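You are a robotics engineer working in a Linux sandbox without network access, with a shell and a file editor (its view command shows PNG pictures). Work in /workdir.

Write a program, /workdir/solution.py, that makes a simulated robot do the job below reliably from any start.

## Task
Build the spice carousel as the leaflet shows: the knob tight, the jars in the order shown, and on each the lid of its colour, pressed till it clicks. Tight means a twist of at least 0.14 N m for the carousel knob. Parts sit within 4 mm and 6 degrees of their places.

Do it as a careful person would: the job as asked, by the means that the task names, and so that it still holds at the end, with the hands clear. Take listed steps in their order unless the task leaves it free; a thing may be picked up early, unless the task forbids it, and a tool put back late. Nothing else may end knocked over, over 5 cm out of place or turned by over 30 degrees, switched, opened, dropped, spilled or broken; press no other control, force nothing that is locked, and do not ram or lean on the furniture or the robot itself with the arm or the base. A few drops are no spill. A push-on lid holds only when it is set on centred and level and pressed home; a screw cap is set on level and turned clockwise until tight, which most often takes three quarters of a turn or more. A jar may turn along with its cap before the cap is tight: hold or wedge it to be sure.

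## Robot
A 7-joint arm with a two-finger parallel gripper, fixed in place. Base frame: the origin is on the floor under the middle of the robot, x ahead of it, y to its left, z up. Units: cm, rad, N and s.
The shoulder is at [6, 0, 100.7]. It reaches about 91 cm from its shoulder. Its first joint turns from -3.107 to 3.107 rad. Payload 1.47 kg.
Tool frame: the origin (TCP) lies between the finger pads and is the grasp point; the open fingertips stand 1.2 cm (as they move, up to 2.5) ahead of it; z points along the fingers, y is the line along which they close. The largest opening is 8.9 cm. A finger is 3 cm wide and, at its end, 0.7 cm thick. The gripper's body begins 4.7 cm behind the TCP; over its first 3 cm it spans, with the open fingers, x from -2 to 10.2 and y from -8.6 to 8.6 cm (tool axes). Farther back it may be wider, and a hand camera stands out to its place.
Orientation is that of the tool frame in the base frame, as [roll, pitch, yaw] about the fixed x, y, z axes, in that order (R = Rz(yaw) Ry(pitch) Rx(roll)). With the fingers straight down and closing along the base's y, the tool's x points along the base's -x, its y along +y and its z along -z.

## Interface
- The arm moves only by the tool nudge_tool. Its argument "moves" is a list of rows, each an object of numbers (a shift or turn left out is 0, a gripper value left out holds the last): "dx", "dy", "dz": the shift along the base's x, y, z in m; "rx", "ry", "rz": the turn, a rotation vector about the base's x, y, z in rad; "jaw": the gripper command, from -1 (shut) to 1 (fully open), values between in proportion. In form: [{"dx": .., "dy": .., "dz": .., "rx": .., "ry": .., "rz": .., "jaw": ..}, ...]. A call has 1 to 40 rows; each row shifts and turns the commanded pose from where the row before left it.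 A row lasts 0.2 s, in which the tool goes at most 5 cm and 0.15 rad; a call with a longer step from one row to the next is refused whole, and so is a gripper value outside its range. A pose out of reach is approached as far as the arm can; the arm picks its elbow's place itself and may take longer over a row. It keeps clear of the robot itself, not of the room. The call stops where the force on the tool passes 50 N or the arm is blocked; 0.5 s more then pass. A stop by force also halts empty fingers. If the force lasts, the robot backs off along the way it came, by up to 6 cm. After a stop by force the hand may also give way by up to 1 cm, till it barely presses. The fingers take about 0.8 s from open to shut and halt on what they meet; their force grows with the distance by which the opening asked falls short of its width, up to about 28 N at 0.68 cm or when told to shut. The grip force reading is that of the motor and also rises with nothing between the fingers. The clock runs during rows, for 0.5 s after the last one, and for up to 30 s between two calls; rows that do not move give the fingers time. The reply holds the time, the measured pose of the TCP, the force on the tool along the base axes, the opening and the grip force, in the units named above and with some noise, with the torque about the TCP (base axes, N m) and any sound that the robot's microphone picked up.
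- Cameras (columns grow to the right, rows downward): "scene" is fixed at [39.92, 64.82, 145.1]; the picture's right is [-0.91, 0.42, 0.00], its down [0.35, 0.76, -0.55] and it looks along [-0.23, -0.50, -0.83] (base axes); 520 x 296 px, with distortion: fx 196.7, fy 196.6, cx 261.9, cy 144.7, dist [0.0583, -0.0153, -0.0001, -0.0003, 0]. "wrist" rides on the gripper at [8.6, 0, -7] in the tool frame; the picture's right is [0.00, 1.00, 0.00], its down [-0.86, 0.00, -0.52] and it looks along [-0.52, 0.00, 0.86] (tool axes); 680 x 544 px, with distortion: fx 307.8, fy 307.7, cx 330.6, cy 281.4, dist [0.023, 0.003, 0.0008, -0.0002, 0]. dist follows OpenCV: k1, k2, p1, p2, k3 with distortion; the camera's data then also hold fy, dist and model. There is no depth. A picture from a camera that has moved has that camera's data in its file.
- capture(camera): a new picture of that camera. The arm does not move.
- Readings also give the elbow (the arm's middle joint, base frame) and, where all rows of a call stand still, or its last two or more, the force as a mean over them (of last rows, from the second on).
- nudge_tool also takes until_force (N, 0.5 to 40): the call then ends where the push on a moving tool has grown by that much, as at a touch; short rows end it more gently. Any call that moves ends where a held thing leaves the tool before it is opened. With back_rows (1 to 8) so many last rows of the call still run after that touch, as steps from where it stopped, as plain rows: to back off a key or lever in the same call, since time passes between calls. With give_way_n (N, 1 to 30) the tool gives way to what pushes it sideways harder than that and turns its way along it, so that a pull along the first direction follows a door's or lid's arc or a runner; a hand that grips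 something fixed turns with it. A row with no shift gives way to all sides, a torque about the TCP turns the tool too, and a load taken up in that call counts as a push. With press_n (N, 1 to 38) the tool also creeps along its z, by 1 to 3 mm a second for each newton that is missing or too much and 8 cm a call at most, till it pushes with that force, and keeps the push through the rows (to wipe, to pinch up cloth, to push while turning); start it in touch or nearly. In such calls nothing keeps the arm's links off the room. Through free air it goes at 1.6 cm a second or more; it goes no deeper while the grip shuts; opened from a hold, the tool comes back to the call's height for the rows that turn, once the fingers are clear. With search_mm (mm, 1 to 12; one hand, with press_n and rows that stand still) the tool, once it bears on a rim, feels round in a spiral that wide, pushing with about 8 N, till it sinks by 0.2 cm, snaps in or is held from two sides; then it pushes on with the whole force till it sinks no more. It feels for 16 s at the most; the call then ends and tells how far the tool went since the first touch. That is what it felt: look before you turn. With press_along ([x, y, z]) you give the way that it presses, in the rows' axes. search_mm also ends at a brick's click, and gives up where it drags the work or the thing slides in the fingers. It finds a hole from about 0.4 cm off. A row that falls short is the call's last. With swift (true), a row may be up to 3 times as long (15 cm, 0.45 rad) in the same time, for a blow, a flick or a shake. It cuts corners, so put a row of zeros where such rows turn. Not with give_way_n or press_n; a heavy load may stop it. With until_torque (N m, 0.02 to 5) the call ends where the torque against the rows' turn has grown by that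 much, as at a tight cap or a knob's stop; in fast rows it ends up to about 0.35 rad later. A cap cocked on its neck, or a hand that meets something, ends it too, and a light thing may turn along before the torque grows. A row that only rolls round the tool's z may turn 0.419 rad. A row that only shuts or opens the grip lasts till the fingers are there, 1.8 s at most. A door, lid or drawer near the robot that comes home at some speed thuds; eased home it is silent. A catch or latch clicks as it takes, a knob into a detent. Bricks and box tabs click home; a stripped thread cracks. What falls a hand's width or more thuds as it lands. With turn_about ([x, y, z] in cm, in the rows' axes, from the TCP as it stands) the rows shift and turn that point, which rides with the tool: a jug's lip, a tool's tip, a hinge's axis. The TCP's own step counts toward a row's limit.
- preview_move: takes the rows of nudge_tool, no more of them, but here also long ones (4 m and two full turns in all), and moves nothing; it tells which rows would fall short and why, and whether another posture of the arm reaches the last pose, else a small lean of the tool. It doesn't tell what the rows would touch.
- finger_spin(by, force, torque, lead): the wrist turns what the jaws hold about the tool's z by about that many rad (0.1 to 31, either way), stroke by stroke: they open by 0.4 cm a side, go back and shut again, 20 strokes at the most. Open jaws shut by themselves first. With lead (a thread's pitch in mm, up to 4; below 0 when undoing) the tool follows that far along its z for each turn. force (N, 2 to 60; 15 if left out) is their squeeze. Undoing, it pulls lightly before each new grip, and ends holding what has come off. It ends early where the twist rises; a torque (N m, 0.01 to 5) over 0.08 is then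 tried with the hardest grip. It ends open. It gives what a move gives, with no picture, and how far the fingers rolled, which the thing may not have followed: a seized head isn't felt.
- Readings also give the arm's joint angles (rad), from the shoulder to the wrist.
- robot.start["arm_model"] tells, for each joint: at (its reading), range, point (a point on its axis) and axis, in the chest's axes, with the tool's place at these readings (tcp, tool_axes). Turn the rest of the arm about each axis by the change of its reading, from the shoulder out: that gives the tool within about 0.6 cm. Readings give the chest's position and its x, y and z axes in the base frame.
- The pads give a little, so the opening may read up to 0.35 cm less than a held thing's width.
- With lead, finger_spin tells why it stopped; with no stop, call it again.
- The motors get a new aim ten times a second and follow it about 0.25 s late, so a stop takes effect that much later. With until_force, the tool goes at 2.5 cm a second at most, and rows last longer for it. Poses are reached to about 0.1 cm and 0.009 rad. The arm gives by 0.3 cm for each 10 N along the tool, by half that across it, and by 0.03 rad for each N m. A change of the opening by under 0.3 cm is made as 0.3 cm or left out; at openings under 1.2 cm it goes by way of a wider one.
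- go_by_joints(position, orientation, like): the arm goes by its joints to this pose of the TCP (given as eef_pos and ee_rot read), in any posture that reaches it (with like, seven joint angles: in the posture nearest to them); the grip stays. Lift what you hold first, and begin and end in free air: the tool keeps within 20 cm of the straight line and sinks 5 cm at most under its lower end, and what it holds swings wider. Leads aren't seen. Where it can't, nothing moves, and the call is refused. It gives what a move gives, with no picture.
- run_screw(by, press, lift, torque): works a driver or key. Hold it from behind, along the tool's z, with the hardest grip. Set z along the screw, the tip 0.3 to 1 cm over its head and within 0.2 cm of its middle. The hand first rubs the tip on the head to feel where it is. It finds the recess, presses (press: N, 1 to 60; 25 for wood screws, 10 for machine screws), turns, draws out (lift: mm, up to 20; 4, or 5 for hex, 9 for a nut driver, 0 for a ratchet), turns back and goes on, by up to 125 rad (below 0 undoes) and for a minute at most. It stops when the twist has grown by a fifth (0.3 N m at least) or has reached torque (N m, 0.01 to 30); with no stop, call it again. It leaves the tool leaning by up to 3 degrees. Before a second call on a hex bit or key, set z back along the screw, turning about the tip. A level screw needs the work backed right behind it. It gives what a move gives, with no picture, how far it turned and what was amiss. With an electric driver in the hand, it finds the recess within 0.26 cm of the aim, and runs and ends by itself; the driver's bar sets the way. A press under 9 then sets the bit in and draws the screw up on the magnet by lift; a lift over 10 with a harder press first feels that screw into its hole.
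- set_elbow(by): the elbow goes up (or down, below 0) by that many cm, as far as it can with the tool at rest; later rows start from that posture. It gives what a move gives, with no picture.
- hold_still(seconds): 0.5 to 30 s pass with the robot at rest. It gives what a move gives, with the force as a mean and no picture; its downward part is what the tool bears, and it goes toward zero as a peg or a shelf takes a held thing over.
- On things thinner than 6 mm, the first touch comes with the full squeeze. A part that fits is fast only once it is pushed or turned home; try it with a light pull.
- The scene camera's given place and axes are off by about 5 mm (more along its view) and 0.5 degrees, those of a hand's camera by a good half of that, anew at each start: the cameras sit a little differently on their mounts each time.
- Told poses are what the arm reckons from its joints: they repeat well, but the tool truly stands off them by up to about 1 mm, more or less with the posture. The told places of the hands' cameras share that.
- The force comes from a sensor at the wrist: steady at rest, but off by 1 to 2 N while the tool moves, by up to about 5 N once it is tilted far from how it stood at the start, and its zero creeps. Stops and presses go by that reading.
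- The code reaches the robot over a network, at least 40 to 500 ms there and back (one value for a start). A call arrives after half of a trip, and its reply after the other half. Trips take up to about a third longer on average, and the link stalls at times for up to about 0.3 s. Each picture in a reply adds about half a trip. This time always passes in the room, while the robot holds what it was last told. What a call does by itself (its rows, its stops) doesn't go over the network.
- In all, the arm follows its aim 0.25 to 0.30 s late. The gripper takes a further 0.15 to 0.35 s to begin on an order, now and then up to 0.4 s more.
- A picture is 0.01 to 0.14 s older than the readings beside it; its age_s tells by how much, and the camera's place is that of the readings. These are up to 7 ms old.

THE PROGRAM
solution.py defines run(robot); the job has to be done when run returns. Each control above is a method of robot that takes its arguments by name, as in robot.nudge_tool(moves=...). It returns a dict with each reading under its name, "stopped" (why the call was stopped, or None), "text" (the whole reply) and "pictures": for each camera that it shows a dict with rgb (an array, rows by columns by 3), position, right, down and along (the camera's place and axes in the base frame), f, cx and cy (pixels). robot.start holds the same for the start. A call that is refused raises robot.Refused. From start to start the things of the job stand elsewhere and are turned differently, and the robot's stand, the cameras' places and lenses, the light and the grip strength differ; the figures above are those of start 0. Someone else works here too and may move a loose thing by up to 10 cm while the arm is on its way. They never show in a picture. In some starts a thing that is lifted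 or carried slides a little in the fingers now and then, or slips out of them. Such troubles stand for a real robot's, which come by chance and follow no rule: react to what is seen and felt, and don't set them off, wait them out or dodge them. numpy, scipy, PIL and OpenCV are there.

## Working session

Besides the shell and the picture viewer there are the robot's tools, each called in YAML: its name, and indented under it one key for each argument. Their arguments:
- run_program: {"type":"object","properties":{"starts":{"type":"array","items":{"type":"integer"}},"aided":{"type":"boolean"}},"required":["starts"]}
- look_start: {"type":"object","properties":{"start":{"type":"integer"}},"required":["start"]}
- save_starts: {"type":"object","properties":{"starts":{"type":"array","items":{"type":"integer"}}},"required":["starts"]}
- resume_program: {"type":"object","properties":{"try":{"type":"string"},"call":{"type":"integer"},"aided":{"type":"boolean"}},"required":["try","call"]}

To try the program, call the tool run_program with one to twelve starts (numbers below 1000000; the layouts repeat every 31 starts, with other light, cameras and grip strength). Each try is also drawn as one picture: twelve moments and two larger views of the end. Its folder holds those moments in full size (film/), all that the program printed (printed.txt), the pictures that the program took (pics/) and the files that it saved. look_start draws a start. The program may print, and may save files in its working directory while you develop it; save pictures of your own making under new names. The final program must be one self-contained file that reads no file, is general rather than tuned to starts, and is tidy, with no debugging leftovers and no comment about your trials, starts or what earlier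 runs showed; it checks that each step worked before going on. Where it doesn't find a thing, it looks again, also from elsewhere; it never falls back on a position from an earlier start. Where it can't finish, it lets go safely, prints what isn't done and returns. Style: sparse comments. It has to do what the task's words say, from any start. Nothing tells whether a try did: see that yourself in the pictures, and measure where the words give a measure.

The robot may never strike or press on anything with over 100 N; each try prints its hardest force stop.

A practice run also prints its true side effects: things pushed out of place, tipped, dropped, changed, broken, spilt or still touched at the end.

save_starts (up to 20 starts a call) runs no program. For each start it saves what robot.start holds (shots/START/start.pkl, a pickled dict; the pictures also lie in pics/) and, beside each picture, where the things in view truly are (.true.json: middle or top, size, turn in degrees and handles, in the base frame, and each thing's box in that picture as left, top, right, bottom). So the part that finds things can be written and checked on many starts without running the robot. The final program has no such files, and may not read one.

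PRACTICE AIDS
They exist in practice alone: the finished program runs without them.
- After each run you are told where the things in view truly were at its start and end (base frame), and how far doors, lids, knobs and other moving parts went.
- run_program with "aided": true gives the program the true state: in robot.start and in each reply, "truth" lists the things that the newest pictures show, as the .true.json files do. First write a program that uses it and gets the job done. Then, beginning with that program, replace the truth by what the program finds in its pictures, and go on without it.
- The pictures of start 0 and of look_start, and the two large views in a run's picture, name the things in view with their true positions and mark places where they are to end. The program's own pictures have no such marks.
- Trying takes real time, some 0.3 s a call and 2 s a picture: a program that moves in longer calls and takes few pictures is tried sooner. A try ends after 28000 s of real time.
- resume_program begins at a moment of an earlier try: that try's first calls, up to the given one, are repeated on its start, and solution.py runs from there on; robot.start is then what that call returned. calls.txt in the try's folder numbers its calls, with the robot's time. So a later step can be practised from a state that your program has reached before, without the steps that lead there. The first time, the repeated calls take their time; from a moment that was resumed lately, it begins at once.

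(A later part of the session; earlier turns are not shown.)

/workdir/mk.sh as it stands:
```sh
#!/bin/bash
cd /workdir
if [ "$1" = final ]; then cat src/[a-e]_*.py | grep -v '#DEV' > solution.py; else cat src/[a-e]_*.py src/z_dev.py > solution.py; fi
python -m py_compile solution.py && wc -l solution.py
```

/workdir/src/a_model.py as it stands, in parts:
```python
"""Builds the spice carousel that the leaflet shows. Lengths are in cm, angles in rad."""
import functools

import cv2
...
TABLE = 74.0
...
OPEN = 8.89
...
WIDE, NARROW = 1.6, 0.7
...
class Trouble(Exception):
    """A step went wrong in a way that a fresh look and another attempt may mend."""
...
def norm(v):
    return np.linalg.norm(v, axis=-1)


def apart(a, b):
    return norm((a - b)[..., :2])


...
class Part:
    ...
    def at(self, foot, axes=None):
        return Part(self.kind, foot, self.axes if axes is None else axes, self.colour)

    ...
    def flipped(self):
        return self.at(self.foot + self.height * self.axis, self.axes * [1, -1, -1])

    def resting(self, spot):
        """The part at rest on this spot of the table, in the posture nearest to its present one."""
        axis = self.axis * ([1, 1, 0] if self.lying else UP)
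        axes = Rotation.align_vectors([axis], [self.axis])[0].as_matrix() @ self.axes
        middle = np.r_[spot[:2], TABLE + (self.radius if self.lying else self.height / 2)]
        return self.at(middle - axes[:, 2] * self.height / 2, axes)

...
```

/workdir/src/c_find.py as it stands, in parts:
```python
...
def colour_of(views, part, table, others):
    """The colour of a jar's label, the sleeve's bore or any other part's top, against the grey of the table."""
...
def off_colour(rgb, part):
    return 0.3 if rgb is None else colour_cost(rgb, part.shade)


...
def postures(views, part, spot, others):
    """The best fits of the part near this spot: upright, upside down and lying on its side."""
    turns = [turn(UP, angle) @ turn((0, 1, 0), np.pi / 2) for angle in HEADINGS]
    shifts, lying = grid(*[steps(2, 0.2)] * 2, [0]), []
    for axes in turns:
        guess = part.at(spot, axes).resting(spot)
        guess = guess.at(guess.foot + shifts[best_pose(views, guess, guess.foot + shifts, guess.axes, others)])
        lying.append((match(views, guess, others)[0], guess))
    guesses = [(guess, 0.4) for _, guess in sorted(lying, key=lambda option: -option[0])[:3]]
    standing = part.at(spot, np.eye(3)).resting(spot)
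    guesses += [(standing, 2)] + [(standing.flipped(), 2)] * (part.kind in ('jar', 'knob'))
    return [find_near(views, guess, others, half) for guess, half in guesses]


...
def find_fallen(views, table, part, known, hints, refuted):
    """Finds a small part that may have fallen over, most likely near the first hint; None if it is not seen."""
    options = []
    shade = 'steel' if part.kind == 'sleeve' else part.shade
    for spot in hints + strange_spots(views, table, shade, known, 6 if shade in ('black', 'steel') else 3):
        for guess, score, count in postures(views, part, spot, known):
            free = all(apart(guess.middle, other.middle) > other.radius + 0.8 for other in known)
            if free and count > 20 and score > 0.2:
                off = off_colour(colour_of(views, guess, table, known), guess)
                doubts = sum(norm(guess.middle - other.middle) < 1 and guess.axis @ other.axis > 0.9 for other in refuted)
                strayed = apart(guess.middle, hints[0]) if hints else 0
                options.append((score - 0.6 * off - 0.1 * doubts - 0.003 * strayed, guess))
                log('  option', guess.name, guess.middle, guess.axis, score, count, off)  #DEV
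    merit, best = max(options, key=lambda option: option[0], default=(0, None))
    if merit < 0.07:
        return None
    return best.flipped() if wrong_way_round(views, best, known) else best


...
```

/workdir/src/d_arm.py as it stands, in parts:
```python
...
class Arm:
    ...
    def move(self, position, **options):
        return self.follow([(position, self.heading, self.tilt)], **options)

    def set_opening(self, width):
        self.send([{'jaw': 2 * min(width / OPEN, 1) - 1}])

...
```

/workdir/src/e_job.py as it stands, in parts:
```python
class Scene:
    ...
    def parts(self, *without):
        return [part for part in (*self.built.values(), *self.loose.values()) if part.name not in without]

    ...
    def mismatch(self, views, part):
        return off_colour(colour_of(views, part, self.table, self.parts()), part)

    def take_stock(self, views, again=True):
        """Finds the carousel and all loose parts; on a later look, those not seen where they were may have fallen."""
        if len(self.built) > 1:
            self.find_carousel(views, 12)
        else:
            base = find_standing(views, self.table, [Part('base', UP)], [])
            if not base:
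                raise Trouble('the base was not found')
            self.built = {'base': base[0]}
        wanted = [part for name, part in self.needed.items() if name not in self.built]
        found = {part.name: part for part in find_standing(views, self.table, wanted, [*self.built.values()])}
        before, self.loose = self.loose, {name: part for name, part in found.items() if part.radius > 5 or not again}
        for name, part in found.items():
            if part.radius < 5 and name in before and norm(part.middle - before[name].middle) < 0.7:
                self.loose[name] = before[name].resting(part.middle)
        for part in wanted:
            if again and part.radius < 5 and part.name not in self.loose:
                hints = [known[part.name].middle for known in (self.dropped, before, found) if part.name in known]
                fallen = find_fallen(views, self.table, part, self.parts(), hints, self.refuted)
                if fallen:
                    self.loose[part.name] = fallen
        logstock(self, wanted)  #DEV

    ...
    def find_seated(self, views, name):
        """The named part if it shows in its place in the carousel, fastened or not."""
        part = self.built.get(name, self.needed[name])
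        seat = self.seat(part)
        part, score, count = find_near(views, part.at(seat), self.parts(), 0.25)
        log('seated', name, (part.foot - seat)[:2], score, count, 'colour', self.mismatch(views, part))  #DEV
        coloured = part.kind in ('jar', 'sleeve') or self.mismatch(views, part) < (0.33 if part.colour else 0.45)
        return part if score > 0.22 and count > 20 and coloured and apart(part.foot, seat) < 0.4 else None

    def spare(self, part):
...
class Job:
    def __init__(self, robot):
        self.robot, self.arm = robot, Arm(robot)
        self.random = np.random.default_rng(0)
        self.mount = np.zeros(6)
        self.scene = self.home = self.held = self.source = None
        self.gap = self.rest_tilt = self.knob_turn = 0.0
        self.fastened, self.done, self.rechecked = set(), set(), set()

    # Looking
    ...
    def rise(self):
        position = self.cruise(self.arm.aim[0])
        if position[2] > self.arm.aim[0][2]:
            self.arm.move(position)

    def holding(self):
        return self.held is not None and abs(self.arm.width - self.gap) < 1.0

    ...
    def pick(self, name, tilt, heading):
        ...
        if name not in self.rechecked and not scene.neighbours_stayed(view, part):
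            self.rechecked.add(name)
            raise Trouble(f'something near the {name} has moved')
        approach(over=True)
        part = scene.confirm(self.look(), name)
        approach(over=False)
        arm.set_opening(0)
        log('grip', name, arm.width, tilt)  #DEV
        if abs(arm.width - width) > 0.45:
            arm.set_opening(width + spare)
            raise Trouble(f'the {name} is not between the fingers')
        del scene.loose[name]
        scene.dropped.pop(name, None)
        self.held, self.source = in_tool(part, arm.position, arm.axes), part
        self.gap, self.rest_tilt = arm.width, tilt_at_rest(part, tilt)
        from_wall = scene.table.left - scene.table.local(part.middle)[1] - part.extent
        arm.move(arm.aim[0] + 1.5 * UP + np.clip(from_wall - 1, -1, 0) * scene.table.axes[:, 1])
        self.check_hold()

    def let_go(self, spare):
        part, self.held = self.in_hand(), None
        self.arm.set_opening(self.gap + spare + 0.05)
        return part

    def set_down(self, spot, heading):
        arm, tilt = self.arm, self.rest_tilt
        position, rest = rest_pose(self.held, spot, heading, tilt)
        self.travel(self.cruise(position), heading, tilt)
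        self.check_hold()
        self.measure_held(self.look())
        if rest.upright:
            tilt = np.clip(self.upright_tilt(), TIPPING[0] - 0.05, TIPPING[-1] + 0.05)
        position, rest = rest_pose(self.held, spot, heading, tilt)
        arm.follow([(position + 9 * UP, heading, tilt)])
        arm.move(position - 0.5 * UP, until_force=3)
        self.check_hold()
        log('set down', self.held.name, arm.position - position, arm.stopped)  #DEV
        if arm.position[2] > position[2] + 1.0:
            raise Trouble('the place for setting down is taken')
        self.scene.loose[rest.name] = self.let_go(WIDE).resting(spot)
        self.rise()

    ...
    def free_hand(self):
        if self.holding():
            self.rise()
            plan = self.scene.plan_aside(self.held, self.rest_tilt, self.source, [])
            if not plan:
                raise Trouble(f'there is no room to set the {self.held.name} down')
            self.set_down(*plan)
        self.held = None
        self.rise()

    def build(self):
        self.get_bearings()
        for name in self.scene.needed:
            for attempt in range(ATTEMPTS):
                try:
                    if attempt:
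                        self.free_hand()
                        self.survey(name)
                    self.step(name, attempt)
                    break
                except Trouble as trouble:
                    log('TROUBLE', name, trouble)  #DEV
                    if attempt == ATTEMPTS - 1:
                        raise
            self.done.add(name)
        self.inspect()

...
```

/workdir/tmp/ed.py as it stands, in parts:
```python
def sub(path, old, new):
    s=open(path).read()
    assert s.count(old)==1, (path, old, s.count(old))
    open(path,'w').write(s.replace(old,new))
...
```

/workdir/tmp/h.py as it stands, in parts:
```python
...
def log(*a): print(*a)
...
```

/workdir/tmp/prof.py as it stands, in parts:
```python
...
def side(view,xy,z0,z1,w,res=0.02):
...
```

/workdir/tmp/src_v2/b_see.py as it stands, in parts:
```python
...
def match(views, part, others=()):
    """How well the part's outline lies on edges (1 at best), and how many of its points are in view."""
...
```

```bash
cd /workdir && cp -r src tmp/src_v3 && cat tmp/ed.py && cat > tmp/e1.py <<'EOF'
from ed import *
sub(C, """    standing = part.at(spot, np.eye(3)).resting(spot)
    guesses += [(standing, 2)] + [(standing.flipped(), 2)] * (part.kind in ('jar', 'knob'))
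""", """    standing = (part.at(spot, np.eye(3)) if part.lying else part).resting(spot)
    guesses += [(standing, 2)] + [(standing.flipped(), 2)] * (part.kind == 'knob')
""")
sub(C, '''"""The best fits of the part near this spot: upright, upside down and lying on its side."""''',
 '''"""The best fits of the part near this spot, standing and lying on its side."""''')
sub(C, """        for guess, score, count in postures(views, part, spot, known):
            free = all(apart(guess.middle, other.middle) > other.radius + 0.8 for other in known)
            if free and count > 20 and score > 0.2:
                off = off_colour(colour_of(views, guess, table, known), guess)
                doubts = sum(norm(guess.middle - other.middle) < 1 and guess.axis @ other.axis > 0.9 for other in refuted)
                strayed = apart(guess.middle, hints[0]) if hints else 0
                options.append((score - 0.6 * off - 0.1 * doubts - 0.003 * strayed, guess))
                log('  option', guess.name, guess.middle, guess.axis, score, count, off)  #DEV
""", """        fits = []
        for guess, score, count in postures(views, part, spot, known):
            free = all(apart(guess.middle, other.middle) > other.radius + 0.8 for other in known)
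            if free and count > 20 and score > 0.2:
                score -= 0.1 * sum(norm(guess.middle - old.middle) < 1 and guess.axis @ old.axis > 0.9 for old in refuted)
                off = off_colour(colour_of(views, guess, table, known), guess)
                fits.append(((score - 0.15) * count * (1 + 0.2 * guess.upright), score - 0.6 * off, guess))
                log('  option', guess.name, guess.middle, guess.axis, score, count, off)  #DEV
        if fits:
            _, merit, guess = max(fits, key=lambda option: option[0])
            options.append((merit - 0.003 * (apart(guess.middle, hints[0]) if hints else 0), guess))
""")
sub(E, """                fallen = find_fallen(views, self.table, part, self.parts(), hints, self.refuted)
""", """                fallen = find_fallen(views, self.table, before.get(part.name, part), self.parts(), hints, self.refuted)
""")
sub(E, """        if abs(arm.width - width) > 0.45:
            arm.set_opening(width + spare)
""", """        if abs(arm.width - width) > 0.45:
            if part.kind == 'jar' and abs(arm.width - 2 * part.radius) < 0.35:
                scene.loose[name] = part.flipped()
            arm.set_opening(width + spare)
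""")
sub(E, """        if arm.position[2] > position[2] + 1.0:
            raise Trouble('the place for setting down is taken')
""", """        if arm.position[2] > position[2] + 1.0 + 0.7 * len(self.taken):
            self.taken.append(rest)
            raise Trouble('the place for setting down is taken')
        self.taken = []
""")
sub(E, """self.rest_tilt, self.source, [])""", """self.rest_tilt, self.source, self.taken)""")
sub(E, """        self.fastened, self.done, self.rechecked = set(), set(), set()
""", """        self.fastened, self.done, self.rechecked, self.taken = set(), set(), set(), []
""")
sub(E, """        try:
            self.free_hand()
        except Trouble:
            self.arm.set_opening(OPEN)
""", """        with contextlib.suppress(Trouble):
            self.free_hand()
        with contextlib.suppress(Trouble):
            if self.holding():
                self.arm.move(np.r_[self.arm.position[:2], TABLE], until_force=3)
                self.let_go(WIDE)
                self.rise()
""")
sub(A, "import functools\n", "import contextlib\nimport functools\n")
sub(E, """        coloured = part.kind in ('jar', 'sleeve') or self.mismatch(views, part) < (0.33 if part.colour else 0.45)
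        return part if score > 0.22 and count > 20 and coloured and apart(part.foot, seat) < 0.4 else None
""", """        off = apart(part.foot, seat)
        likely = part.kind in ('jar', 'sleeve') or score > 0.6 * self.mismatch(views, part) + 0.3 * off
        return part if likely and score > 0.22 and count > 20 and off < 0.4 else None
""")
EOF
cd tmp && python e1.py && cd .. && ./mk.sh && cat tmp/t14.py && cat > tmp/seated.py <<'EOF'
import glob,re,sys
import numpy as np
rows=[]
for f in sorted(glob.glob('runs/0[12]*/*/log.txt')+glob.glob('runs/0[12]*/log.txt')):
    for l in open(f):
        m=re.match(r'\d+ seated (.*?) \[(.*?)\] (\S+) (\d+) colour (\S+)',l)
        if m:
            off=np.hypot(*map(float,m[2].split()))
            rows.append((f,m[1],off,float(m[3]),int(m[4]),float(m[5])))
print(len(rows))
for r in rows:
    if 'jar' in r[1] or r[1]=='sleeve': continue
    mg=r[3]-0.6*r[5]-0.3*r[2]
    if r[3]>0.2 and mg<0.13: print(r[0][5:-8],r[1],*np.round(r[2:],2),round(mg,2))
EOF
python tmp/seated.py; ls runs
```

```text
def sub(path, old, new):
    s=open(path).read()
    assert s.count(old)==1, (path, old, s.count(old))
    open(path,'w').write(s.replace(old,new))
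A,B,C,D,E=('/workdir/src/'+n for n in ('a_model.py','b_see.py','c_find.py','d_arm.py','e_job.py'))
1722 solution.py
exec(open('tmp/h.py').read())
V=load(sys.argv[1]); ns=list(V)[-8:]; views=[mkview(V[n]) for n in ns]; P=mkparts(V[ns[0]]); T=mktable(V[ns[0]])
ims=[]
for p in P:
    if p.upright: continue
    known=[q for q in P if q is not p]
    print('==',p.name,p.middle,p.axis)
    for vs in (views[:4],views[4:]):
        q=find_fallen(vs,T,p,known,[],[]); print('->',q and (q.middle,q.axis))


428
018_start20 orange lid 0.36 0.3 185.0 0.47 -0.09
019_start22 red lid 0.43 0.26 196.0 0.49 -0.16
019_start22 black lid 0.4 0.21 181.0 0.5 -0.21
019_start32 black lid 0.52 0.31 216.0 0.51 -0.15
023_start2 black lid 0.12 0.28 57.0 0.22 0.11
002_start1
004_start3
005_start3
006_start0
006_start1
006_start10
006_start20
006_start3
006_start7
007_start0
008_start0
009_start0
010_start0
011_start0
012_start0
013_start26
014_start3
015_start0
016_start1
016_start10
016_start15
016_start20
016_start3
016_start8
017_start20
018_start20
019_start10
019_start16
019_start22
019_start27
019_start32
019_start7
020_start27
021_start27
022_start27
023_start1
023_start11
023_start12
023_start13
023_start14
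023_start17
023_start2
023_start29
023_start4
023_start5
023_start6
023_start9
```

```bash
cd /workdir && grep -B6 -A6 'seated orange lid.*0.30 185' runs/018_start20/log.txt | grep -v '^[0-9]*   \.' | cut -c1-170; grep 'seated' runs/023_start29/log.txt | tail -9; grep -v '^[0-9]*   \.' runs/023_start11/log.txt | grep -A45 -m1 TROUBLE | cut -c1-150
```

```text
ft_torque: [-0.03, -0.04, 0.02]
width: 8.88
grip_force: 0
10 seated orange lid [-0.05 -0.36] 0.30 185 colour 0.47
10 carousel [74.03  6.75] moved [-0.03  0.02] -0.00 score 0.48 1334
10   option orange lid [57.99 -5.48 76.1 ] [-0.39  0.92  0.  ] 0.31 229 0.03
10   option orange lid [58.02 -5.53 76.1 ] [ 0.37 -0.93 -0.  ] 0.31 226 0.03
10   option orange lid [58.01 -5.53 76.1 ] [ 0.37 -0.93 -0.  ] 0.31 226 0.03
10   option orange lid [58.1  -5.63 74.85] [0. 0. 1.] 0.72 228 0.03
10   option orange lid [58.1  -5.61 74.85] [ 0.  0. -1.] 0.72 228 0.03
208 seated black lid [0.01 0.01] 0.66 57 colour 0.12
224 seated blue lid [-0.08  0.31] 0.77 56 colour 0.04
240 seated orange lid [-0.    0.01] 0.77 57 colour 0.11
256 seated green lid [ 0.02 -0.01] 0.60 56 colour 0.13
272 seated yellow lid [-0.03 -0.  ] 0.70 57 colour 0.00
280 seated ring [ 0. -0.] 0.50 1152 colour 0.05
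280 seated knob [-0.02 -0.03] 0.51 235 colour 0.04
280 seated red lid [-0.03  0.02] 0.48 176 colour 0.11
280 seated black lid [0.01 0.03] 0.45 215 colour 0.34
41 TROUBLE ring the ring is not where it was
50 seated ring [-0.27 -0.23] 0.11 2008 colour 0.02
50 carousel [43.68 57.03] moved [0.03 0.01] 0.00 score 0.59 818
50 stock 15 of 15 ring[62. 38.] orange jar[12.  53.9] yellow jar[14.9 44.8] red jar[ 2.  59.1] green jar[ 5.5 47.8] black jar[28.  48.2] blue jar[38.5
50 plan ring 0.44 tilt -0.70 2.02 1.76 0.02 0.41
52 confirm ring [-0.02  0.15] 0.84 357 colour 0.03
54 confirm ring [-0.02  0.  ] 0.82 318 colour 0.00
56 grip ring 2.56 -0.70
59 held ring [-0.05 -0.06 -0.    0.06 -0.02] 0.29 0.29
61 lowered ring [ 0.04 -0.04  8.9 ] [-2.2  0.4  0.4]
63 held ring [-0.   -0.04 -0.01  0.02  0.  ] 0.26 0.26
63 lowered ring [-0.17  0.04  0.86] [-1.9  0.2  0.1]
64 lowered ring [-0.28  0.09  0.06] [-2.  -0.4  1.4]
67 carousel [43.49 57.01] moved [-0.19 -0.01] -0.18 score 0.75 318
67 seated ring [-0.  0.] 0.75 317 colour 0.02
67 plan sleeve 0.54 tilt -0.25 -2.42 -2.69 0.01 0.43
69 confirm sleeve [0.11 0.04] 0.49 105 colour 0.11
71 confirm sleeve [-0.02  0.02] 0.61 104 colour 0.12
73 grip sleeve 2.39 -0.25
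76 held sleeve [-0.13  0.08  0.01  0.1  -0.  ] 0.68 0.68
76 carousel [43.6  57.04] moved [0.11 0.03] -0.00 score 0.75 388
78 lowered sleeve [ 0.04 -0.08  1.8 ] [ 0.  -1.4 -0.1]
79 lowered sleeve [ 0.02 -0.17 -0.13] [ 0.6  0.5 -0.2]
82 carousel [43.6  56.99] moved [-0.01 -0.05] -0.00 score 0.75 395
82 seated sleeve [-0.01 -0.07] 0.54 98 colour 0.30
82 plan knob 0.03 tilt 0.00 2.68 2.81 0.02 0.01
84 confirm knob [ 0.02 -0.05] 0.73 51 colour 0.03
86 confirm knob [ 0.03 -0.04] 0.68 61 colour 0.03
88 grip knob 3.55 0.00
91 held knob [0.02 0.05 0.01 0.11 0.  ] 0.57 0.57
91 carousel [43.58 57.  ] moved [-0.01  0.  ] -0.00 score 0.71 405
93 lowered knob [-0.06  0.09  0.41] [-0.1 -0.5  0.6]
94 lowered knob [ 0.01 -0.03 -0.05] [-0.8 -1.   1.4]
95 spin 12.01 None [0.01 0.11 4.48]
97 spin 12.01 None [-0.   0.1  4.1]
99 spin 12.01 None [-0.04  0.11  3.92]
101 spin 1.54 the twist at the wrist rose to the torque asked for [0.02 0.03 3.78]
104 carousel [43.58 57.09] moved [0.   0.09] -0.00 score 0.79 415
104 seated knob [ 0.07 -0.08] 0.63 62 colour 0.15
104 plan red jar 0.24 tilt 0.25 0.72 1.72 0.12 0.02
106 confirm red jar [-0.11 -0.24] 0.60 151 colour 0.06
108 confirm red jar [0.04 0.02] 0.53 150 colour 0.08
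110 grip red jar 3.33 0.25
113 held red jar [-0.02  0.01  0.    0.18  0.  ] 0.60 0.60
113 carousel [43.54 56.98] moved [-0.04 -0.11] 0.00 score 0.64 342
115 lowered red jar [ 0.01  0.1  -0.  ] [ 0.4 -0.3  0.5]
```

run_program:
  starts: [11,34,39,46,49,50,51,52,54,55,56,57]

```text
start 11: the program ran to its end; ended at 758 s after 292 calls; force stops 0; side effects: none; picture: runs/024_start11/film.png
truly, at the start (base frame, cm): carousel base middle [43.9, 57.6, 81.3], turned -134.0 degrees; bamboo turntable middle [22.8, 67.0, 76.0], turned 161.0 degrees; bamboo jar ring middle [58.0, 42.9, 75.5], turned -42.0 degrees; steel sleeve middle [44.8, 34.3, 76.3], turned -12.0 degrees; red spice jar middle [2.0, 59.0, 77.5], turned -124.0 degrees; yellow spice jar middle [15.0, 44.7, 77.5], turned 22.0 degrees; green spice jar middle [5.5, 47.6, 77.5], turned 35.0 degrees; orange spice jar middle [12.0, 53.8, 77.5], turned 116.0 degrees; blue spice jar middle [38.6, 44.6, 77.5], turned -159.0 degrees; black spice jar middle [28.0, 48.2, 77.5], turned -138.0 degrees; carousel knob middle [25.6, 40.1, 75.6], turned 67.0 degrees; red jar lid middle [41.8, 15.3, 74.8], turned 130.0 degrees; yellow jar lid middle [29.1, 31.0, 74.8], turned 151.0 degrees; green jar lid middle [40.7, 26.3, 74.8], turned -110.0 degrees; orange jar lid middle [57.5, 23.5, 74.8], turned -80.0 degrees; blue jar lid middle [51.0, 27.7, 74.8], turned 24.0 degrees
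truly, at the end (base frame, cm): bamboo turntable middle [43.9, 56.6, 77.8], turned 165.0 degrees; bamboo jar ring middle [43.9, 56.7, 81.3], turned -31.0 degrees; steel sleeve middle [43.9, 56.7, 85.1], turned -12.0 degrees; red spice jar middle [49.1, 53.7, 80.1], turned -108.0 degrees; yellow spice jar middle [49.2, 59.5, 80.1], turned 22.0 degrees; green spice jar middle [44.1, 62.6, 80.1], turned 35.0 degrees; orange spice jar middle [38.9, 59.8, 80.1], turned 114.0 degrees; blue spice jar middle [38.8, 54.0, 80.1], turned 140.0 degrees; black spice jar middle [43.9, 50.9, 80.1], turned -135.0 degrees; carousel knob middle [43.8, 56.7, 89.1], turned -71.0 degrees; red jar lid middle [49.1, 53.7, 83.3], turned 53.0 degrees; yellow jar lid middle [49.2, 59.5, 83.3], turned 175.0 degrees; green jar lid middle [44.1, 62.6, 83.3], turned -111.0 degrees; orange jar lid middle [38.9, 59.8, 83.3], turned -65.0 degrees; blue jar lid middle [38.8, 54.0, 83.3], turned 23.0 degrees; black jar lid middle [43.9, 50.9, 83.3], turned 147.0 degrees
done; 16; real; 507; cpu; 63; 178 TROUBLE red lid the red lid is not where it was

start 34: the program ran to its end; ended at 785 s after 284 calls; force stops 0; side effects: none; picture: runs/024_start34/film.png
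truly, at the start (base frame, cm): carousel base middle [51.4, 12.0, 81.3], turned -9.0 degrees; bamboo turntable middle [61.8, 40.9, 76.0], turned 170.0 degrees; bamboo jar ring middle [61.8, -10.0, 75.5], turned -90.0 degrees; steel sleeve middle [68.7, 9.4, 76.3], turned -164.0 degrees; red spice jar middle [45.3, 26.6, 77.5], turned 127.0 degrees; yellow spice jar middle [37.8, 26.6, 77.5], turned -76.0 degrees; green spice jar middle [36.6, 44.3, 77.5], turned 20.0 degrees; orange spice jar middle [56.9, 26.2, 77.5], turned -167.0 degrees; blue spice jar middle [38.1, 35.3, 77.5], turned 136.0 degrees; black spice jar middle [66.2, 22.7, 77.5], turned 19.0 degrees; carousel knob middle [39.7, -1.4, 75.6], turned 57.0 degrees; red jar lid middle [48.3, -2.3, 74.8], turned -78.0 degrees; yellow jar lid middle [40.1, -11.5, 74.8], turned 108.0 degrees; green jar lid middle [33.1, 0.9, 74.8], turned 8.0 degrees; orange jar lid middle [47.9, -11.9, 74.8], turned -46.0 degrees; blue jar lid middle [39.7, -20.4, 74.8], turned -85.0 degrees
truly, at the end (base frame, cm): bamboo turntable middle [51.4, 12.0, 77.8], turned 170.0 degrees; bamboo jar ring middle [51.4, 11.9, 81.3], turned -72.0 degrees; steel sleeve middle [51.4, 11.9, 85.1], turned -150.0 degrees; red spice jar middle [45.6, 13.3, 80.1], turned 128.0 degrees; yellow spice jar middle [47.6, 7.7, 80.1], turned -76.0 degrees; green spice jar middle [53.2, 6.2, 80.1], turned 12.0 degrees; orange spice jar middle [57.2, 10.5, 80.1], turned 125.0 degrees; blue spice jar middle [55.4, 16.3, 80.1], turned 135.0 degrees; black spice jar middle [49.7, 17.6, 80.1], turned 25.0 degrees; carousel knob middle [51.4, 12.0, 89.1], turned 58.0 degrees; red jar lid middle [45.6, 13.3, 83.3], turned 150.0 degrees; yellow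 jar lid middle [47.6, 7.7, 83.3], turned -68.0 degrees; green jar lid middle [53.2, 6.2, 83.3], turned -36.0 degrees; orange jar lid middle [57.2, 10.5, 83.3], turned -47.0 degrees; blue jar lid middle [55.4, 16.3, 83.3], turned -130.0 degrees; black jar lid middle [49.7, 17.6, 83.3], turned 134.0 degrees
done; 16; real; 537; cpu; 70; 248 TROUBLE yellow lid the yellow lid is not where it was

start 39: the program ran to its end; ended at 740 s after 277 calls; force stops 0; side effects: none; picture: runs/024_start39/film.png
truly, at the start (base frame, cm): carousel base middle [40.1, 63.3, 81.3], turned -19.0 degrees; bamboo turntable middle [24.1, 78.4, 76.0], turned -55.0 degrees; bamboo jar ring middle [56.4, 44.9, 75.5], turned 17.0 degrees; steel sleeve middle [37.4, 40.0, 76.3], turned 78.0 degrees; red spice jar middle [4.9, 61.8, 77.5], turned 24.0 degrees; yellow spice jar middle [16.0, 51.0, 77.5], turned 82.0 degrees; green spice jar middle [-0.5, 67.3, 77.5], turned -27.0 degrees; orange spice jar middle [15.8, 62.2, 77.5], turned -110.0 degrees; blue spice jar middle [8.0, 53.6, 77.5], turned -132.0 degrees; black spice jar middle [10.0, 70.2, 77.5], turned 106.0 degrees; carousel knob middle [31.4, 43.0, 75.6], turned 128.0 degrees; red jar lid middle [22.6, 57.2, 74.8], turned -34.0 degrees; yellow jar lid middle [48.6, 30.3, 74.8], turned -45.0 degrees; green jar lid middle [34.9, 33.1, 74.8], turned -5.0 degrees; orange jar lid middle [24.0, 48.4, 74.8], turned 47.0 degrees; blue jar lid middle [42.3, 26.0, 74.8], turned 177.0 degrees
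truly, at the end (base frame, cm): bamboo turntable middle [39.0, 59.5, 77.8], turned -53.0 degrees; bamboo jar ring middle [39.1, 59.5, 81.3], turned 37.0 degrees; steel sleeve middle [39.1, 59.5, 85.1], turned 75.0 degrees; red spice jar middle [34.4, 56.1, 80.1], turned 26.0 degrees; yellow spice jar middle [39.9, 53.6, 80.1], turned 85.0 degrees; green spice jar middle [44.6, 57.3, 80.1], turned -26.0 degrees; orange spice jar middle [43.8, 63.0, 80.1], turned -109.0 degrees; blue spice jar middle [38.6, 65.3, 80.1], turned -133.0 degrees; black spice jar middle [33.7, 62.0, 80.1], turned 55.0 degrees; carousel knob middle [39.1, 59.5, 89.1], turned 135.0 degrees; red jar lid middle [34.4, 56.1, 83.3], turned -23.0 degrees; yellow jar lid middle [39.9, 53.6, 83.3], turned -63.0 degrees; green jar lid middle [44.6, 57.3, 83.3], turned -41.0 degrees; orange jar lid middle [43.8, 63.0, 83.3], turned 65.0 degrees; blue jar lid middle [38.6, 65.3, 83.3], turned 177.0 degrees; black jar lid middle [33.7, 62.0, 83.3], turned 14.0 degrees
done; 16; real; 488; cpu; 57

start 46: the program ran to its end; ended at 894 s after 320 calls; force stops 0; side effects: none; picture: runs/024_start46/film.png
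truly, at the start (base frame, cm): carousel base middle [41.1, 54.2, 81.3], turned -49.0 degrees; bamboo turntable middle [27.5, 75.5, 76.0], turned -27.0 degrees; bamboo jar ring middle [60.8, 44.4, 75.5], turned 61.0 degrees; steel sleeve middle [46.5, 32.8, 76.3], turned -124.0 degrees; red spice jar middle [14.2, 63.8, 77.5], turned -108.0 degrees; yellow spice jar middle [10.8, 55.6, 77.5], turned -4.0 degrees; green spice jar middle [1.8, 61.3, 77.5], turned 149.0 degrees; orange spice jar middle [46.8, 68.4, 77.5], turned 76.0 degrees; blue spice jar middle [23.3, 55.3, 77.5], turned 66.0 degrees; black spice jar middle [9.9, 69.9, 77.5], turned 55.0 degrees; carousel knob middle [52.3, 61.2, 75.6], turned -24.0 degrees; red jar lid middle [27.6, 45.1, 74.8], turned 78.0 degrees; yellow jar lid middle [40.6, 26.1, 74.8], turned 121.0 degrees; green jar lid middle [35.7, 39.6, 74.8], turned 31.0 degrees; orange jar lid middle [18.1, 50.1, 74.8], turned -110.0 degrees; blue jar lid middle [47.8, 20.5, 74.8], turned 26.0 degrees
truly, at the end (base frame, cm): bamboo turntable middle [41.2, 54.0, 77.8], turned -11.0 degrees; bamboo jar ring middle [41.1, 54.1, 81.3], turned 82.0 degrees; steel sleeve middle [41.1, 54.1, 85.1], turned -136.0 degrees; red spice jar middle [42.0, 59.9, 80.1], turned -105.0 degrees; yellow spice jar middle [36.4, 57.9, 80.1], turned -4.0 degrees; green spice jar middle [35.7, 51.9, 80.1], turned -22.0 degrees; orange spice jar middle [40.4, 48.2, 80.1], turned 75.0 degrees; blue spice jar middle [45.9, 50.5, 80.1], turned 65.0 degrees; black spice jar middle [46.7, 56.4, 80.1], turned 71.0 degrees; carousel knob middle [41.1, 54.0, 89.1], turned 22.0 degrees; red jar lid middle [42.0, 59.9, 83.3], turned 94.0 degrees; yellow jar lid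 middle [36.4, 57.9, 83.3], turned 144.0 degrees; green jar lid middle [35.7, 51.9, 83.3], turned -73.0 degrees; orange jar lid middle [40.4, 48.2, 83.3], turned -109.0 degrees; blue jar lid middle [45.9, 50.5, 83.3], turned -139.0 degrees; black jar lid middle [46.7, 56.4, 83.3], turned -17.0 degrees
done; 16; real; 561; cpu; 79; 19 TROUBLE turntable the turntable left the fingers; 159 TROUBLE orange jar the orange jar left the fingers

start 49: the program ran to its end; ended at 673 s after 265 calls; force stops 0; side effects: none; picture: runs/024_start49/film.png
truly, at the start (base frame, cm): carousel base middle [40.4, 48.8, 81.3], turned 46.0 degrees; bamboo turntable middle [23.4, 70.4, 76.0], turned 51.0 degrees; bamboo jar ring middle [59.9, 39.7, 75.5], turned 52.0 degrees; steel sleeve middle [23.9, 33.4, 76.3], turned -112.0 degrees; red spice jar middle [34.6, 36.6, 77.5], turned 164.0 degrees; yellow spice jar middle [13.8, 48.1, 77.5], turned -124.0 degrees; green spice jar middle [4.3, 60.9, 77.5], turned 21.0 degrees; orange spice jar middle [27.7, 40.7, 77.5], turned -161.0 degrees; blue spice jar middle [12.5, 56.7, 77.5], turned -5.0 degrees; black spice jar middle [39.3, 64.4, 77.5], turned -79.0 degrees; carousel knob middle [34.2, 58.4, 75.6], turned 54.0 degrees; red jar lid middle [41.1, 19.1, 74.8], turned -164.0 degrees; yellow jar lid middle [57.3, 20.9, 74.8], turned 78.0 degrees; green jar lid middle [52.8, 53.7, 74.8], turned 160.0 degrees; orange jar lid middle [40.0, 29.3, 74.8], turned 19.0 degrees; blue jar lid middle [49.4, 15.2, 74.8], turned -53.0 degrees
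truly, at the end (base frame, cm): bamboo turntable middle [40.4, 48.8, 77.8], turned 45.0 degrees; bamboo jar ring middle [40.4, 48.9, 81.3], turned 90.0 degrees; steel sleeve middle [40.5, 48.8, 85.1], turned -112.0 degrees; red spice jar middle [40.4, 43.0, 80.1], turned 166.0 degrees; yellow spice jar middle [45.6, 46.0, 80.1], turned -155.0 degrees; green spice jar middle [45.7, 51.7, 80.1], turned 67.0 degrees; orange spice jar middle [40.6, 54.9, 80.1], turned -160.0 degrees; blue spice jar middle [35.4, 52.0, 80.1], turned 17.0 degrees; black spice jar middle [35.3, 46.1, 80.1], turned -87.0 degrees; carousel knob middle [40.4, 48.8, 89.1], turned 54.0 degrees; red jar lid middle [40.4, 43.0, 83.3], turned -160.0 degrees; yellow jar lid middle [45.6, 46.0, 83.3], turned -43.0 degrees; green jar lid middle [45.7, 51.7, 83.3], turned 162.0 degrees; orange jar lid middle [40.6, 54.9, 83.3], turned 36.0 degrees; blue jar lid middle [35.4, 52.0, 83.3], turned -38.0 degrees; black jar lid middle [35.3, 46.1, 83.3], turned -11.0 degrees
done; 16; real; 471; cpu; 59

start 50: the program ran to its end; ended at 798 s after 285 calls; force stops 0; side effects: none; picture: runs/024_start50/film.png
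truly, at the start (base frame, cm): carousel base middle [39.2, 57.2, 81.3], turned -42.0 degrees; bamboo turntable middle [21.8, 82.5, 76.0], turned 132.0 degrees; bamboo jar ring middle [58.1, 46.8, 75.5], turned 147.0 degrees; steel sleeve middle [24.2, 51.8, 76.3], turned -101.0 degrees; red spice jar middle [34.3, 75.9, 77.5], turned 36.0 degrees; yellow spice jar middle [28.4, 67.0, 77.5], turned 158.0 degrees; green spice jar middle [10.8, 67.8, 77.5], turned -119.0 degrees; orange spice jar middle [21.6, 62.7, 77.5], turned -110.0 degrees; blue spice jar middle [14.1, 49.2, 77.5], turned -40.0 degrees; black spice jar middle [2.9, 70.3, 77.5], turned -63.0 degrees; carousel knob middle [30.6, 45.5, 75.6], turned -89.0 degrees; red jar lid middle [30.4, 35.2, 74.8], turned -54.0 degrees; yellow jar lid middle [48.9, 30.4, 74.8], turned 103.0 degrees; green jar lid middle [49.2, 65.6, 74.8], turned -172.0 degrees; orange jar lid middle [37.1, 41.4, 74.8], turned -52.0 degrees; blue jar lid middle [37.1, 26.6, 74.8], turned -4.0 degrees
truly, at the end (base frame, cm): bamboo turntable middle [39.2, 57.2, 77.8], turned 132.0 degrees; bamboo jar ring middle [39.2, 57.2, 81.3], turned 157.0 degrees; steel sleeve middle [39.2, 57.0, 85.1], turned -101.0 degrees; red spice jar middle [34.6, 53.6, 80.1], turned 5.0 degrees; yellow spice jar middle [39.9, 51.3, 80.1], turned 158.0 degrees; green spice jar middle [44.5, 55.0, 80.1], turned -119.0 degrees; orange spice jar middle [43.8, 60.9, 80.1], turned -110.0 degrees; blue spice jar middle [38.5, 63.1, 80.1], turned -39.0 degrees; black spice jar middle [33.8, 59.5, 80.1], turned 80.0 degrees; carousel knob middle [39.2, 57.1, 89.1], turned -82.0 degrees; red jar lid middle [34.6, 53.6, 83.3], turned -55.0 degrees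; yellow jar lid middle [48.9, 30.4, 74.8], turned 103.0 degrees; green jar lid middle [49.2, 65.6, 74.8], turned -172.0 degrees; orange jar lid middle [43.8, 60.9, 83.3], turned 30.0 degrees; blue jar lid middle [38.5, 63.1, 83.3], turned -4.0 degrees; black jar lid middle [33.8, 59.5, 83.3], turned 71.0 degrees
Stopped because there is no way to move the green lid. Not done: green lid, yellow lid.
done; 14; real; 538; cpu; 76; 225 TROUBLE green lid there is no way to move the green lid; 233 TROUBLE green lid there is no way to move the green lid; 242 TROUBLE green lid there is no way to move the green lid; 250 TROUBLE green lid there is no way to move the green lid; 259 TROUBLE green lid there is no way to move the green lid; 267 TROUBLE green lid there is no way to move the green lid; 276 TROUBLE green lid there is no way to move the green lid; 284 TROUBLE green lid there is no way to move the green lid

start 51: the program ran to its end; ended at 791 s after 307 calls; force stops 0; side effects: none; picture: runs/024_start51/film.png
truly, at the start (base frame, cm): carousel base middle [75.9, 6.2, 81.3], turned 170.0 degrees; bamboo turntable middle [73.0, 27.7, 76.0], turned -98.0 degrees; bamboo jar ring middle [76.5, -13.8, 75.5], turned -83.0 degrees; steel sleeve middle [57.7, -5.7, 76.3], turned -40.0 degrees; red spice jar middle [49.9, 20.7, 77.5], turned -152.0 degrees; yellow spice jar middle [47.9, 13.5, 77.5], turned 20.0 degrees; green spice jar middle [43.1, 35.6, 77.5], turned 82.0 degrees; orange spice jar middle [58.0, 19.3, 77.5], turned -156.0 degrees; blue spice jar middle [57.9, 31.2, 77.5], turned -100.0 degrees; black spice jar middle [50.2, 36.4, 77.5], turned 164.0 degrees; carousel knob middle [55.2, 9.7, 75.6], turned 3.0 degrees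; red jar lid middle [51.6, -8.2, 74.8], turned -69.0 degrees; yellow jar lid middle [77.6, -29.8, 74.8], turned -119.0 degrees; green jar lid middle [63.4, 5.3, 74.8], turned -81.0 degrees; orange jar lid middle [53.3, 0.3, 74.8], turned 0.0 degrees; blue jar lid middle [57.7, -16.5, 74.8], turned 148.0 degrees
truly, at the end (base frame, cm): bamboo turntable middle [73.9, 6.6, 77.8], turned -98.0 degrees; bamboo jar ring middle [74.0, 6.5, 81.3], turned -82.0 degrees; steel sleeve middle [74.0, 6.5, 85.1], turned -39.0 degrees; red spice jar middle [74.7, 0.7, 80.1], turned 166.0 degrees; yellow spice jar middle [79.4, 4.3, 80.1], turned 14.0 degrees; green spice jar middle [78.7, 10.2, 80.1], turned 83.0 degrees; orange spice jar middle [73.3, 12.4, 80.1], turned -157.0 degrees; blue spice jar middle [68.5, 8.7, 80.1], turned -130.0 degrees; black spice jar middle [69.4, 3.0, 80.1], turned 120.0 degrees; carousel knob middle [73.9, 6.5, 89.1], turned -160.0 degrees; red jar lid middle [51.6, -8.2, 74.8], turned -69.0 degrees; yellow jar lid middle [77.6, -29.8, 74.8], turned -119.0 degrees; green jar lid middle [78.7, 10.2, 83.3], turned -34.0 degrees; orange jar lid middle [73.3, 12.4, 83.3], turned 15.0 degrees; blue jar lid middle [68.5, 8.7, 83.3], turned 149.0 degrees; black jar lid middle [69.4, 3.0, 83.3], turned -21.0 degrees
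Stopped because there is no way to move the yellow lid. Not done: yellow lid, red lid.
done; 14; real; 515; cpu; 72; 248 TROUBLE yellow lid there is no way to move the yellow lid; 256 TROUBLE yellow lid there is no way to move the yellow lid; 264 TROUBLE yellow lid there is no way to move the yellow lid; 272 TROUBLE yellow lid there is no way to move the yellow lid; 281 TROUBLE yellow lid there is no way to move the yellow lid; 289 TROUBLE yellow lid there is no way to move the yellow lid; 298 TROUBLE yellow lid there is no way to move the yellow lid; 306 TROUBLE yellow lid there is no way to move the yellow lid

start 52: the program ran to its end; ended at 675 s after 265 calls; force stops 0; side effects: none; picture: runs/024_start52/film.png
truly, at the start (base frame, cm): carousel base middle [51.6, 7.3, 81.3], turned -92.0 degrees; bamboo turntable middle [52.8, 25.8, 76.0], turned -86.0 degrees; bamboo jar ring middle [62.2, -17.2, 75.5], turned -96.0 degrees; steel sleeve middle [26.4, 24.7, 76.3], turned -150.0 degrees; red spice jar middle [38.8, 17.5, 77.5], turned 158.0 degrees; yellow spice jar middle [26.9, 1.6, 77.5], turned 50.0 degrees; green spice jar middle [56.8, 40.6, 77.5], turned -40.0 degrees; orange spice jar middle [30.7, 9.5, 77.5], turned 173.0 degrees; blue spice jar middle [33.9, 29.4, 77.5], turned 121.0 degrees; black spice jar middle [31.5, 37.2, 77.5], turned 30.0 degrees; carousel knob middle [45.4, -5.3, 75.6], turned 15.0 degrees; red jar lid middle [38.4, -3.8, 74.8], turned -70.0 degrees; yellow jar lid middle [38.4, -11.6, 74.8], turned 37.0 degrees; green jar lid middle [62.8, -0.5, 74.8], turned -81.0 degrees; orange jar lid middle [29.4, -9.0, 74.8], turned -149.0 degrees; blue jar lid middle [30.5, -22.5, 74.8], turned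 -125.0 degrees
truly, at the end (base frame, cm): bamboo turntable middle [51.7, 7.2, 77.8], turned -104.0 degrees; bamboo jar ring middle [51.6, 7.3, 81.3], turned -77.0 degrees; steel sleeve middle [51.6, 7.3, 85.1], turned -158.0 degrees; red spice jar middle [47.4, 3.2, 80.1], turned 159.0 degrees; yellow spice jar middle [52.9, 1.5, 80.1], turned 49.0 degrees; green spice jar middle [57.2, 5.7, 80.1], turned 2.0 degrees; orange spice jar middle [55.9, 11.4, 80.1], turned 174.0 degrees; blue spice jar middle [50.2, 13.0, 80.1], turned 121.0 degrees; black spice jar middle [45.9, 8.9, 80.1], turned -134.0 degrees; carousel knob middle [51.6, 7.2, 89.1], turned 21.0 degrees; red jar lid middle [47.4, 3.2, 83.3], turned -76.0 degrees; yellow jar lid middle [52.9, 1.5, 83.3], turned 36.0 degrees; green jar lid middle [57.2, 5.7, 83.3], turned -83.0 degrees; orange jar lid middle [55.9, 11.4, 83.3], turned -150.0 degrees; blue jar lid middle [50.2, 13.0, 83.3], turned -87.0 degrees; black jar lid middle [45.9, 8.9, 83.3], turned 50.0 degrees
done; 16; real; 483; cpu; 61

start 54: the program ran to its end; ended at 781 s after 286 calls; force stops 0; side effects: none; picture: runs/024_start54/film.png
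truly, at the start (base frame, cm): carousel base middle [61.8, 17.0, 81.3], turned -90.0 degrees; bamboo turntable middle [66.7, 42.5, 76.0], turned -72.0 degrees; bamboo jar ring middle [65.1, -8.6, 75.5], turned -179.0 degrees; steel sleeve middle [52.1, 28.0, 76.3], turned -96.0 degrees; red spice jar middle [50.6, 34.4, 77.5], turned 161.0 degrees; yellow spice jar middle [41.1, 10.2, 77.5], turned 13.0 degrees; green spice jar middle [40.3, 18.3, 77.5], turned -39.0 degrees; orange spice jar middle [48.9, 20.5, 77.5], turned -112.0 degrees; blue spice jar middle [47.7, 43.0, 77.5], turned -84.0 degrees; black spice jar middle [40.0, 49.4, 77.5], turned 53.0 degrees; carousel knob middle [39.5, 36.4, 75.6], turned 162.0 degrees; red jar lid middle [68.7, 5.4, 74.8], turned 17.0 degrees; yellow jar lid middle [45.2, 2.2, 74.8], turned -63.0 degrees; green jar lid middle [47.0, -14.3, 74.8], turned 80.0 degrees; orange jar lid middle [55.8, 5.4, 74.8], turned 98.0 degrees; blue jar lid middle [42.7, -4.7, 74.8], turned -88.0 degrees
truly, at the end (base frame, cm): bamboo turntable middle [61.8, 16.8, 77.8], turned -87.0 degrees; bamboo jar ring middle [61.8, 17.0, 81.3], turned -136.0 degrees; steel sleeve middle [61.8, 17.0, 85.1], turned -104.0 degrees; red spice jar middle [65.9, 21.2, 80.1], turned 161.0 degrees; yellow spice jar middle [60.4, 22.8, 80.1], turned 20.0 degrees; green spice jar middle [56.2, 18.6, 80.1], turned -47.0 degrees; orange spice jar middle [57.8, 12.8, 80.1], turned -105.0 degrees; blue spice jar middle [63.3, 11.4, 80.1], turned -62.0 degrees; black spice jar middle [67.6, 15.5, 80.1], turned 106.0 degrees; carousel knob middle [61.7, 16.9, 89.1], turned 168.0 degrees; red jar lid middle [65.9, 21.2, 83.3], turned 85.0 degrees; yellow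 jar lid middle [60.4, 22.8, 83.3], turned -56.0 degrees; green jar lid middle [56.2, 18.6, 83.3], turned 162.0 degrees; orange jar lid middle [57.8, 12.8, 83.3], turned 53.0 degrees; blue jar lid middle [63.3, 11.4, 83.3], turned -104.0 degrees; black jar lid middle [67.6, 15.5, 83.3], turned 4.0 degrees
done; 16; real; 530; cpu; 64

start 55: the program ran to its end; ended at 714 s after 268 calls; force stops 0; side effects: none; picture: runs/024_start55/film.png
truly, at the start (base frame, cm): carousel base middle [66.9, 2.4, 81.3], turned -8.0 degrees; bamboo turntable middle [70.7, 21.8, 76.0], turned -177.0 degrees; bamboo jar ring middle [71.4, -17.1, 75.5], turned -93.0 degrees; steel sleeve middle [46.0, 4.9, 76.3], turned -38.0 degrees; red spice jar middle [53.1, 5.3, 77.5], turned -10.0 degrees; yellow spice jar middle [55.2, 14.5, 77.5], turned 2.0 degrees; green spice jar middle [51.4, 32.2, 77.5], turned -69.0 degrees; orange spice jar middle [50.1, 25.2, 77.5], turned 171.0 degrees; blue spice jar middle [43.4, 16.6, 77.5], turned -104.0 degrees; black spice jar middle [61.4, 36.4, 77.5], turned 62.0 degrees; carousel knob middle [52.1, -8.8, 75.6], turned 154.0 degrees; red jar lid middle [39.3, -2.1, 74.8], turned -72.0 degrees; yellow jar lid middle [46.4, -1.7, 74.8], turned -179.0 degrees; green jar lid middle [39.8, -29.7, 74.8], turned -131.0 degrees; orange jar lid middle [52.4, -26.9, 74.8], turned -43.0 degrees; blue jar lid middle [67.9, -31.8, 74.8], turned -96.0 degrees
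truly, at the end (base frame, cm): bamboo turntable middle [66.8, 2.3, 77.8], turned 169.0 degrees; bamboo jar ring middle [66.9, 2.3, 81.3], turned -86.0 degrees; steel sleeve middle [66.9, 2.4, 85.1], turned -39.0 degrees; red spice jar middle [72.2, -0.3, 80.1], turned -4.0 degrees; yellow spice jar middle [71.6, 5.7, 80.1], turned 2.0 degrees; green spice jar middle [66.5, 8.4, 80.1], turned 58.0 degrees; orange spice jar middle [61.7, 4.8, 80.1], turned 168.0 degrees; blue spice jar middle [62.2, -1.0, 80.1], turned -105.0 degrees; black spice jar middle [67.5, -3.7, 80.1], turned 42.0 degrees; carousel knob middle [66.8, 2.4, 89.1], turned 161.0 degrees; red jar lid middle [72.2, -0.3, 83.3], turned -74.0 degrees; yellow jar lid middle [71.6, 5.7, 83.3], turned -134.0 degrees; green jar lid middle [66.5, 8.4, 83.3], turned -124.0 degrees; orange jar lid middle [61.7, 4.8, 83.3], turned -61.0 degrees; blue jar lid middle [62.2, -1.0, 83.3], turned 52.0 degrees; black jar lid middle [67.5, -3.7, 83.3], turned -63.0 degrees
done; 16; real; 449; cpu; 58

start 56: the program ran to its end; ended at 817 s after 305 calls; force stops 0; side effects: none; picture: runs/024_start56/film.png
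truly, at the start (base frame, cm): carousel base middle [73.2, 14.7, 81.3], turned 170.0 degrees; bamboo turntable middle [73.7, 41.6, 76.0], turned -83.0 degrees; bamboo jar ring middle [72.8, -6.4, 75.5], turned -97.0 degrees; steel sleeve middle [44.8, 18.1, 76.3], turned 146.0 degrees; red spice jar middle [59.0, 23.9, 77.5], turned -142.0 degrees; yellow spice jar middle [47.4, 29.3, 77.5], turned -1.0 degrees; green spice jar middle [43.0, 47.5, 77.5], turned 46.0 degrees; orange spice jar middle [57.6, 30.8, 77.5], turned -81.0 degrees; blue spice jar middle [56.6, 39.5, 77.5], turned 50.0 degrees; black spice jar middle [51.2, 47.0, 77.5], turned -70.0 degrees; carousel knob middle [48.4, 8.0, 75.6], turned 16.0 degrees; red jar lid middle [57.9, -6.3, 74.8], turned -169.0 degrees; yellow jar lid middle [54.7, -13.0, 74.8], turned -10.0 degrees; green jar lid middle [57.2, 1.1, 74.8], turned -87.0 degrees; orange jar lid middle [55.4, 9.8, 74.8], turned 106.0 degrees; blue jar lid middle [49.2, 0.2, 74.8], turned -126.0 degrees
truly, at the end (base frame, cm): bamboo turntable middle [72.7, 14.6, 77.8], turned -98.0 degrees; bamboo jar ring middle [72.7, 14.7, 81.3], turned -85.0 degrees; steel sleeve middle [72.7, 14.7, 85.1], turned 140.0 degrees; red spice jar middle [67.5, 17.2, 80.1], turned -143.0 degrees; yellow spice jar middle [67.9, 11.3, 80.1], turned -2.0 degrees; green spice jar middle [73.3, 8.8, 80.1], turned 38.0 degrees; orange spice jar middle [78.1, 12.2, 80.1], turned -71.0 degrees; blue spice jar middle [77.4, 18.2, 80.1], turned 50.0 degrees; black spice jar middle [72.2, 20.6, 80.1], turned 68.0 degrees; carousel knob middle [72.6, 14.7, 89.1], turned 23.0 degrees; red jar lid middle [67.5, 17.2, 83.3], turned -170.0 degrees; yellow jar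 lid middle [67.9, 11.3, 83.3], turned -56.0 degrees; green jar lid middle [73.3, 8.8, 83.3], turned -87.0 degrees; orange jar lid middle [78.1, 12.2, 83.3], turned 113.0 degrees; blue jar lid middle [77.4, 18.2, 83.3], turned -141.0 degrees; black jar lid middle [72.2, 20.6, 83.3], turned 169.0 degrees
done; 16; real; 554; cpu; 64; 50 TROUBLE ring the ring left the fingers

start 57: the program ran to its end; ended at 753 s after 282 calls; force stops 0; side effects: none; picture: runs/024_start57/film.png
truly, at the start (base frame, cm): carousel base middle [48.1, 11.1, 81.3], turned 8.0 degrees; bamboo turntable middle [61.4, 37.5, 76.0], turned 7.0 degrees; bamboo jar ring middle [63.8, -11.8, 75.5], turned 179.0 degrees; steel sleeve middle [59.0, 22.4, 76.3], turned -133.0 degrees; red spice jar middle [34.6, 41.3, 77.5], turned -1.0 degrees; yellow spice jar middle [45.3, 36.1, 77.5], turned 131.0 degrees; green spice jar middle [39.7, 50.5, 77.5], turned -73.0 degrees; orange spice jar middle [41.6, 27.4, 77.5], turned 39.0 degrees; blue spice jar middle [33.0, 51.9, 77.5], turned 177.0 degrees; black spice jar middle [46.2, 43.6, 77.5], turned -116.0 degrees; carousel knob middle [66.1, 14.0, 75.6], turned -136.0 degrees; red jar lid middle [40.2, -7.3, 74.8], turned -36.0 degrees; yellow jar lid middle [44.1, -14.0, 74.8], turned -1.0 degrees; green jar lid middle [35.0, 20.0, 74.8], turned -67.0 degrees; orange jar lid middle [64.1, 2.5, 74.8], turned 62.0 degrees; blue jar lid middle [34.8, -16.4, 74.8], turned -60.0 degrees
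truly, at the end (base frame, cm): bamboo turntable middle [48.1, 11.1, 77.8], turned 15.0 degrees; bamboo jar ring middle [48.1, 11.1, 81.3], turned -142.0 degrees; steel sleeve middle [48.1, 11.0, 85.1], turned -135.0 degrees; red spice jar middle [52.7, 14.7, 80.1], turned -1.0 degrees; yellow spice jar middle [47.3, 16.9, 80.1], turned 129.0 degrees; green spice jar middle [42.7, 13.4, 80.1], turned 144.0 degrees; orange spice jar middle [43.4, 7.5, 80.1], turned 38.0 degrees; blue spice jar middle [48.9, 5.2, 80.1], turned 155.0 degrees; black spice jar middle [53.6, 8.9, 80.1], turned -146.0 degrees; carousel knob middle [48.1, 11.1, 89.1], turned -129.0 degrees; red jar lid middle [52.7, 14.7, 83.3], turned 1.0 degrees; yellow jar lid middle [47.3, 16.9, 83.3], turned 14.0 degrees; green jar lid middle [42.7, 13.4, 83.3], turned -52.0 degrees; orange jar lid middle [43.4, 7.5, 83.3], turned 68.0 degrees; blue jar lid middle [48.9, 5.2, 83.3], turned 106.0 degrees; black jar lid middle [53.6, 8.9, 83.3], turned 160.0 degrees
done; 16; real; 506; cpu; 67; 16 TROUBLE turntable the turntable is not where it was
```

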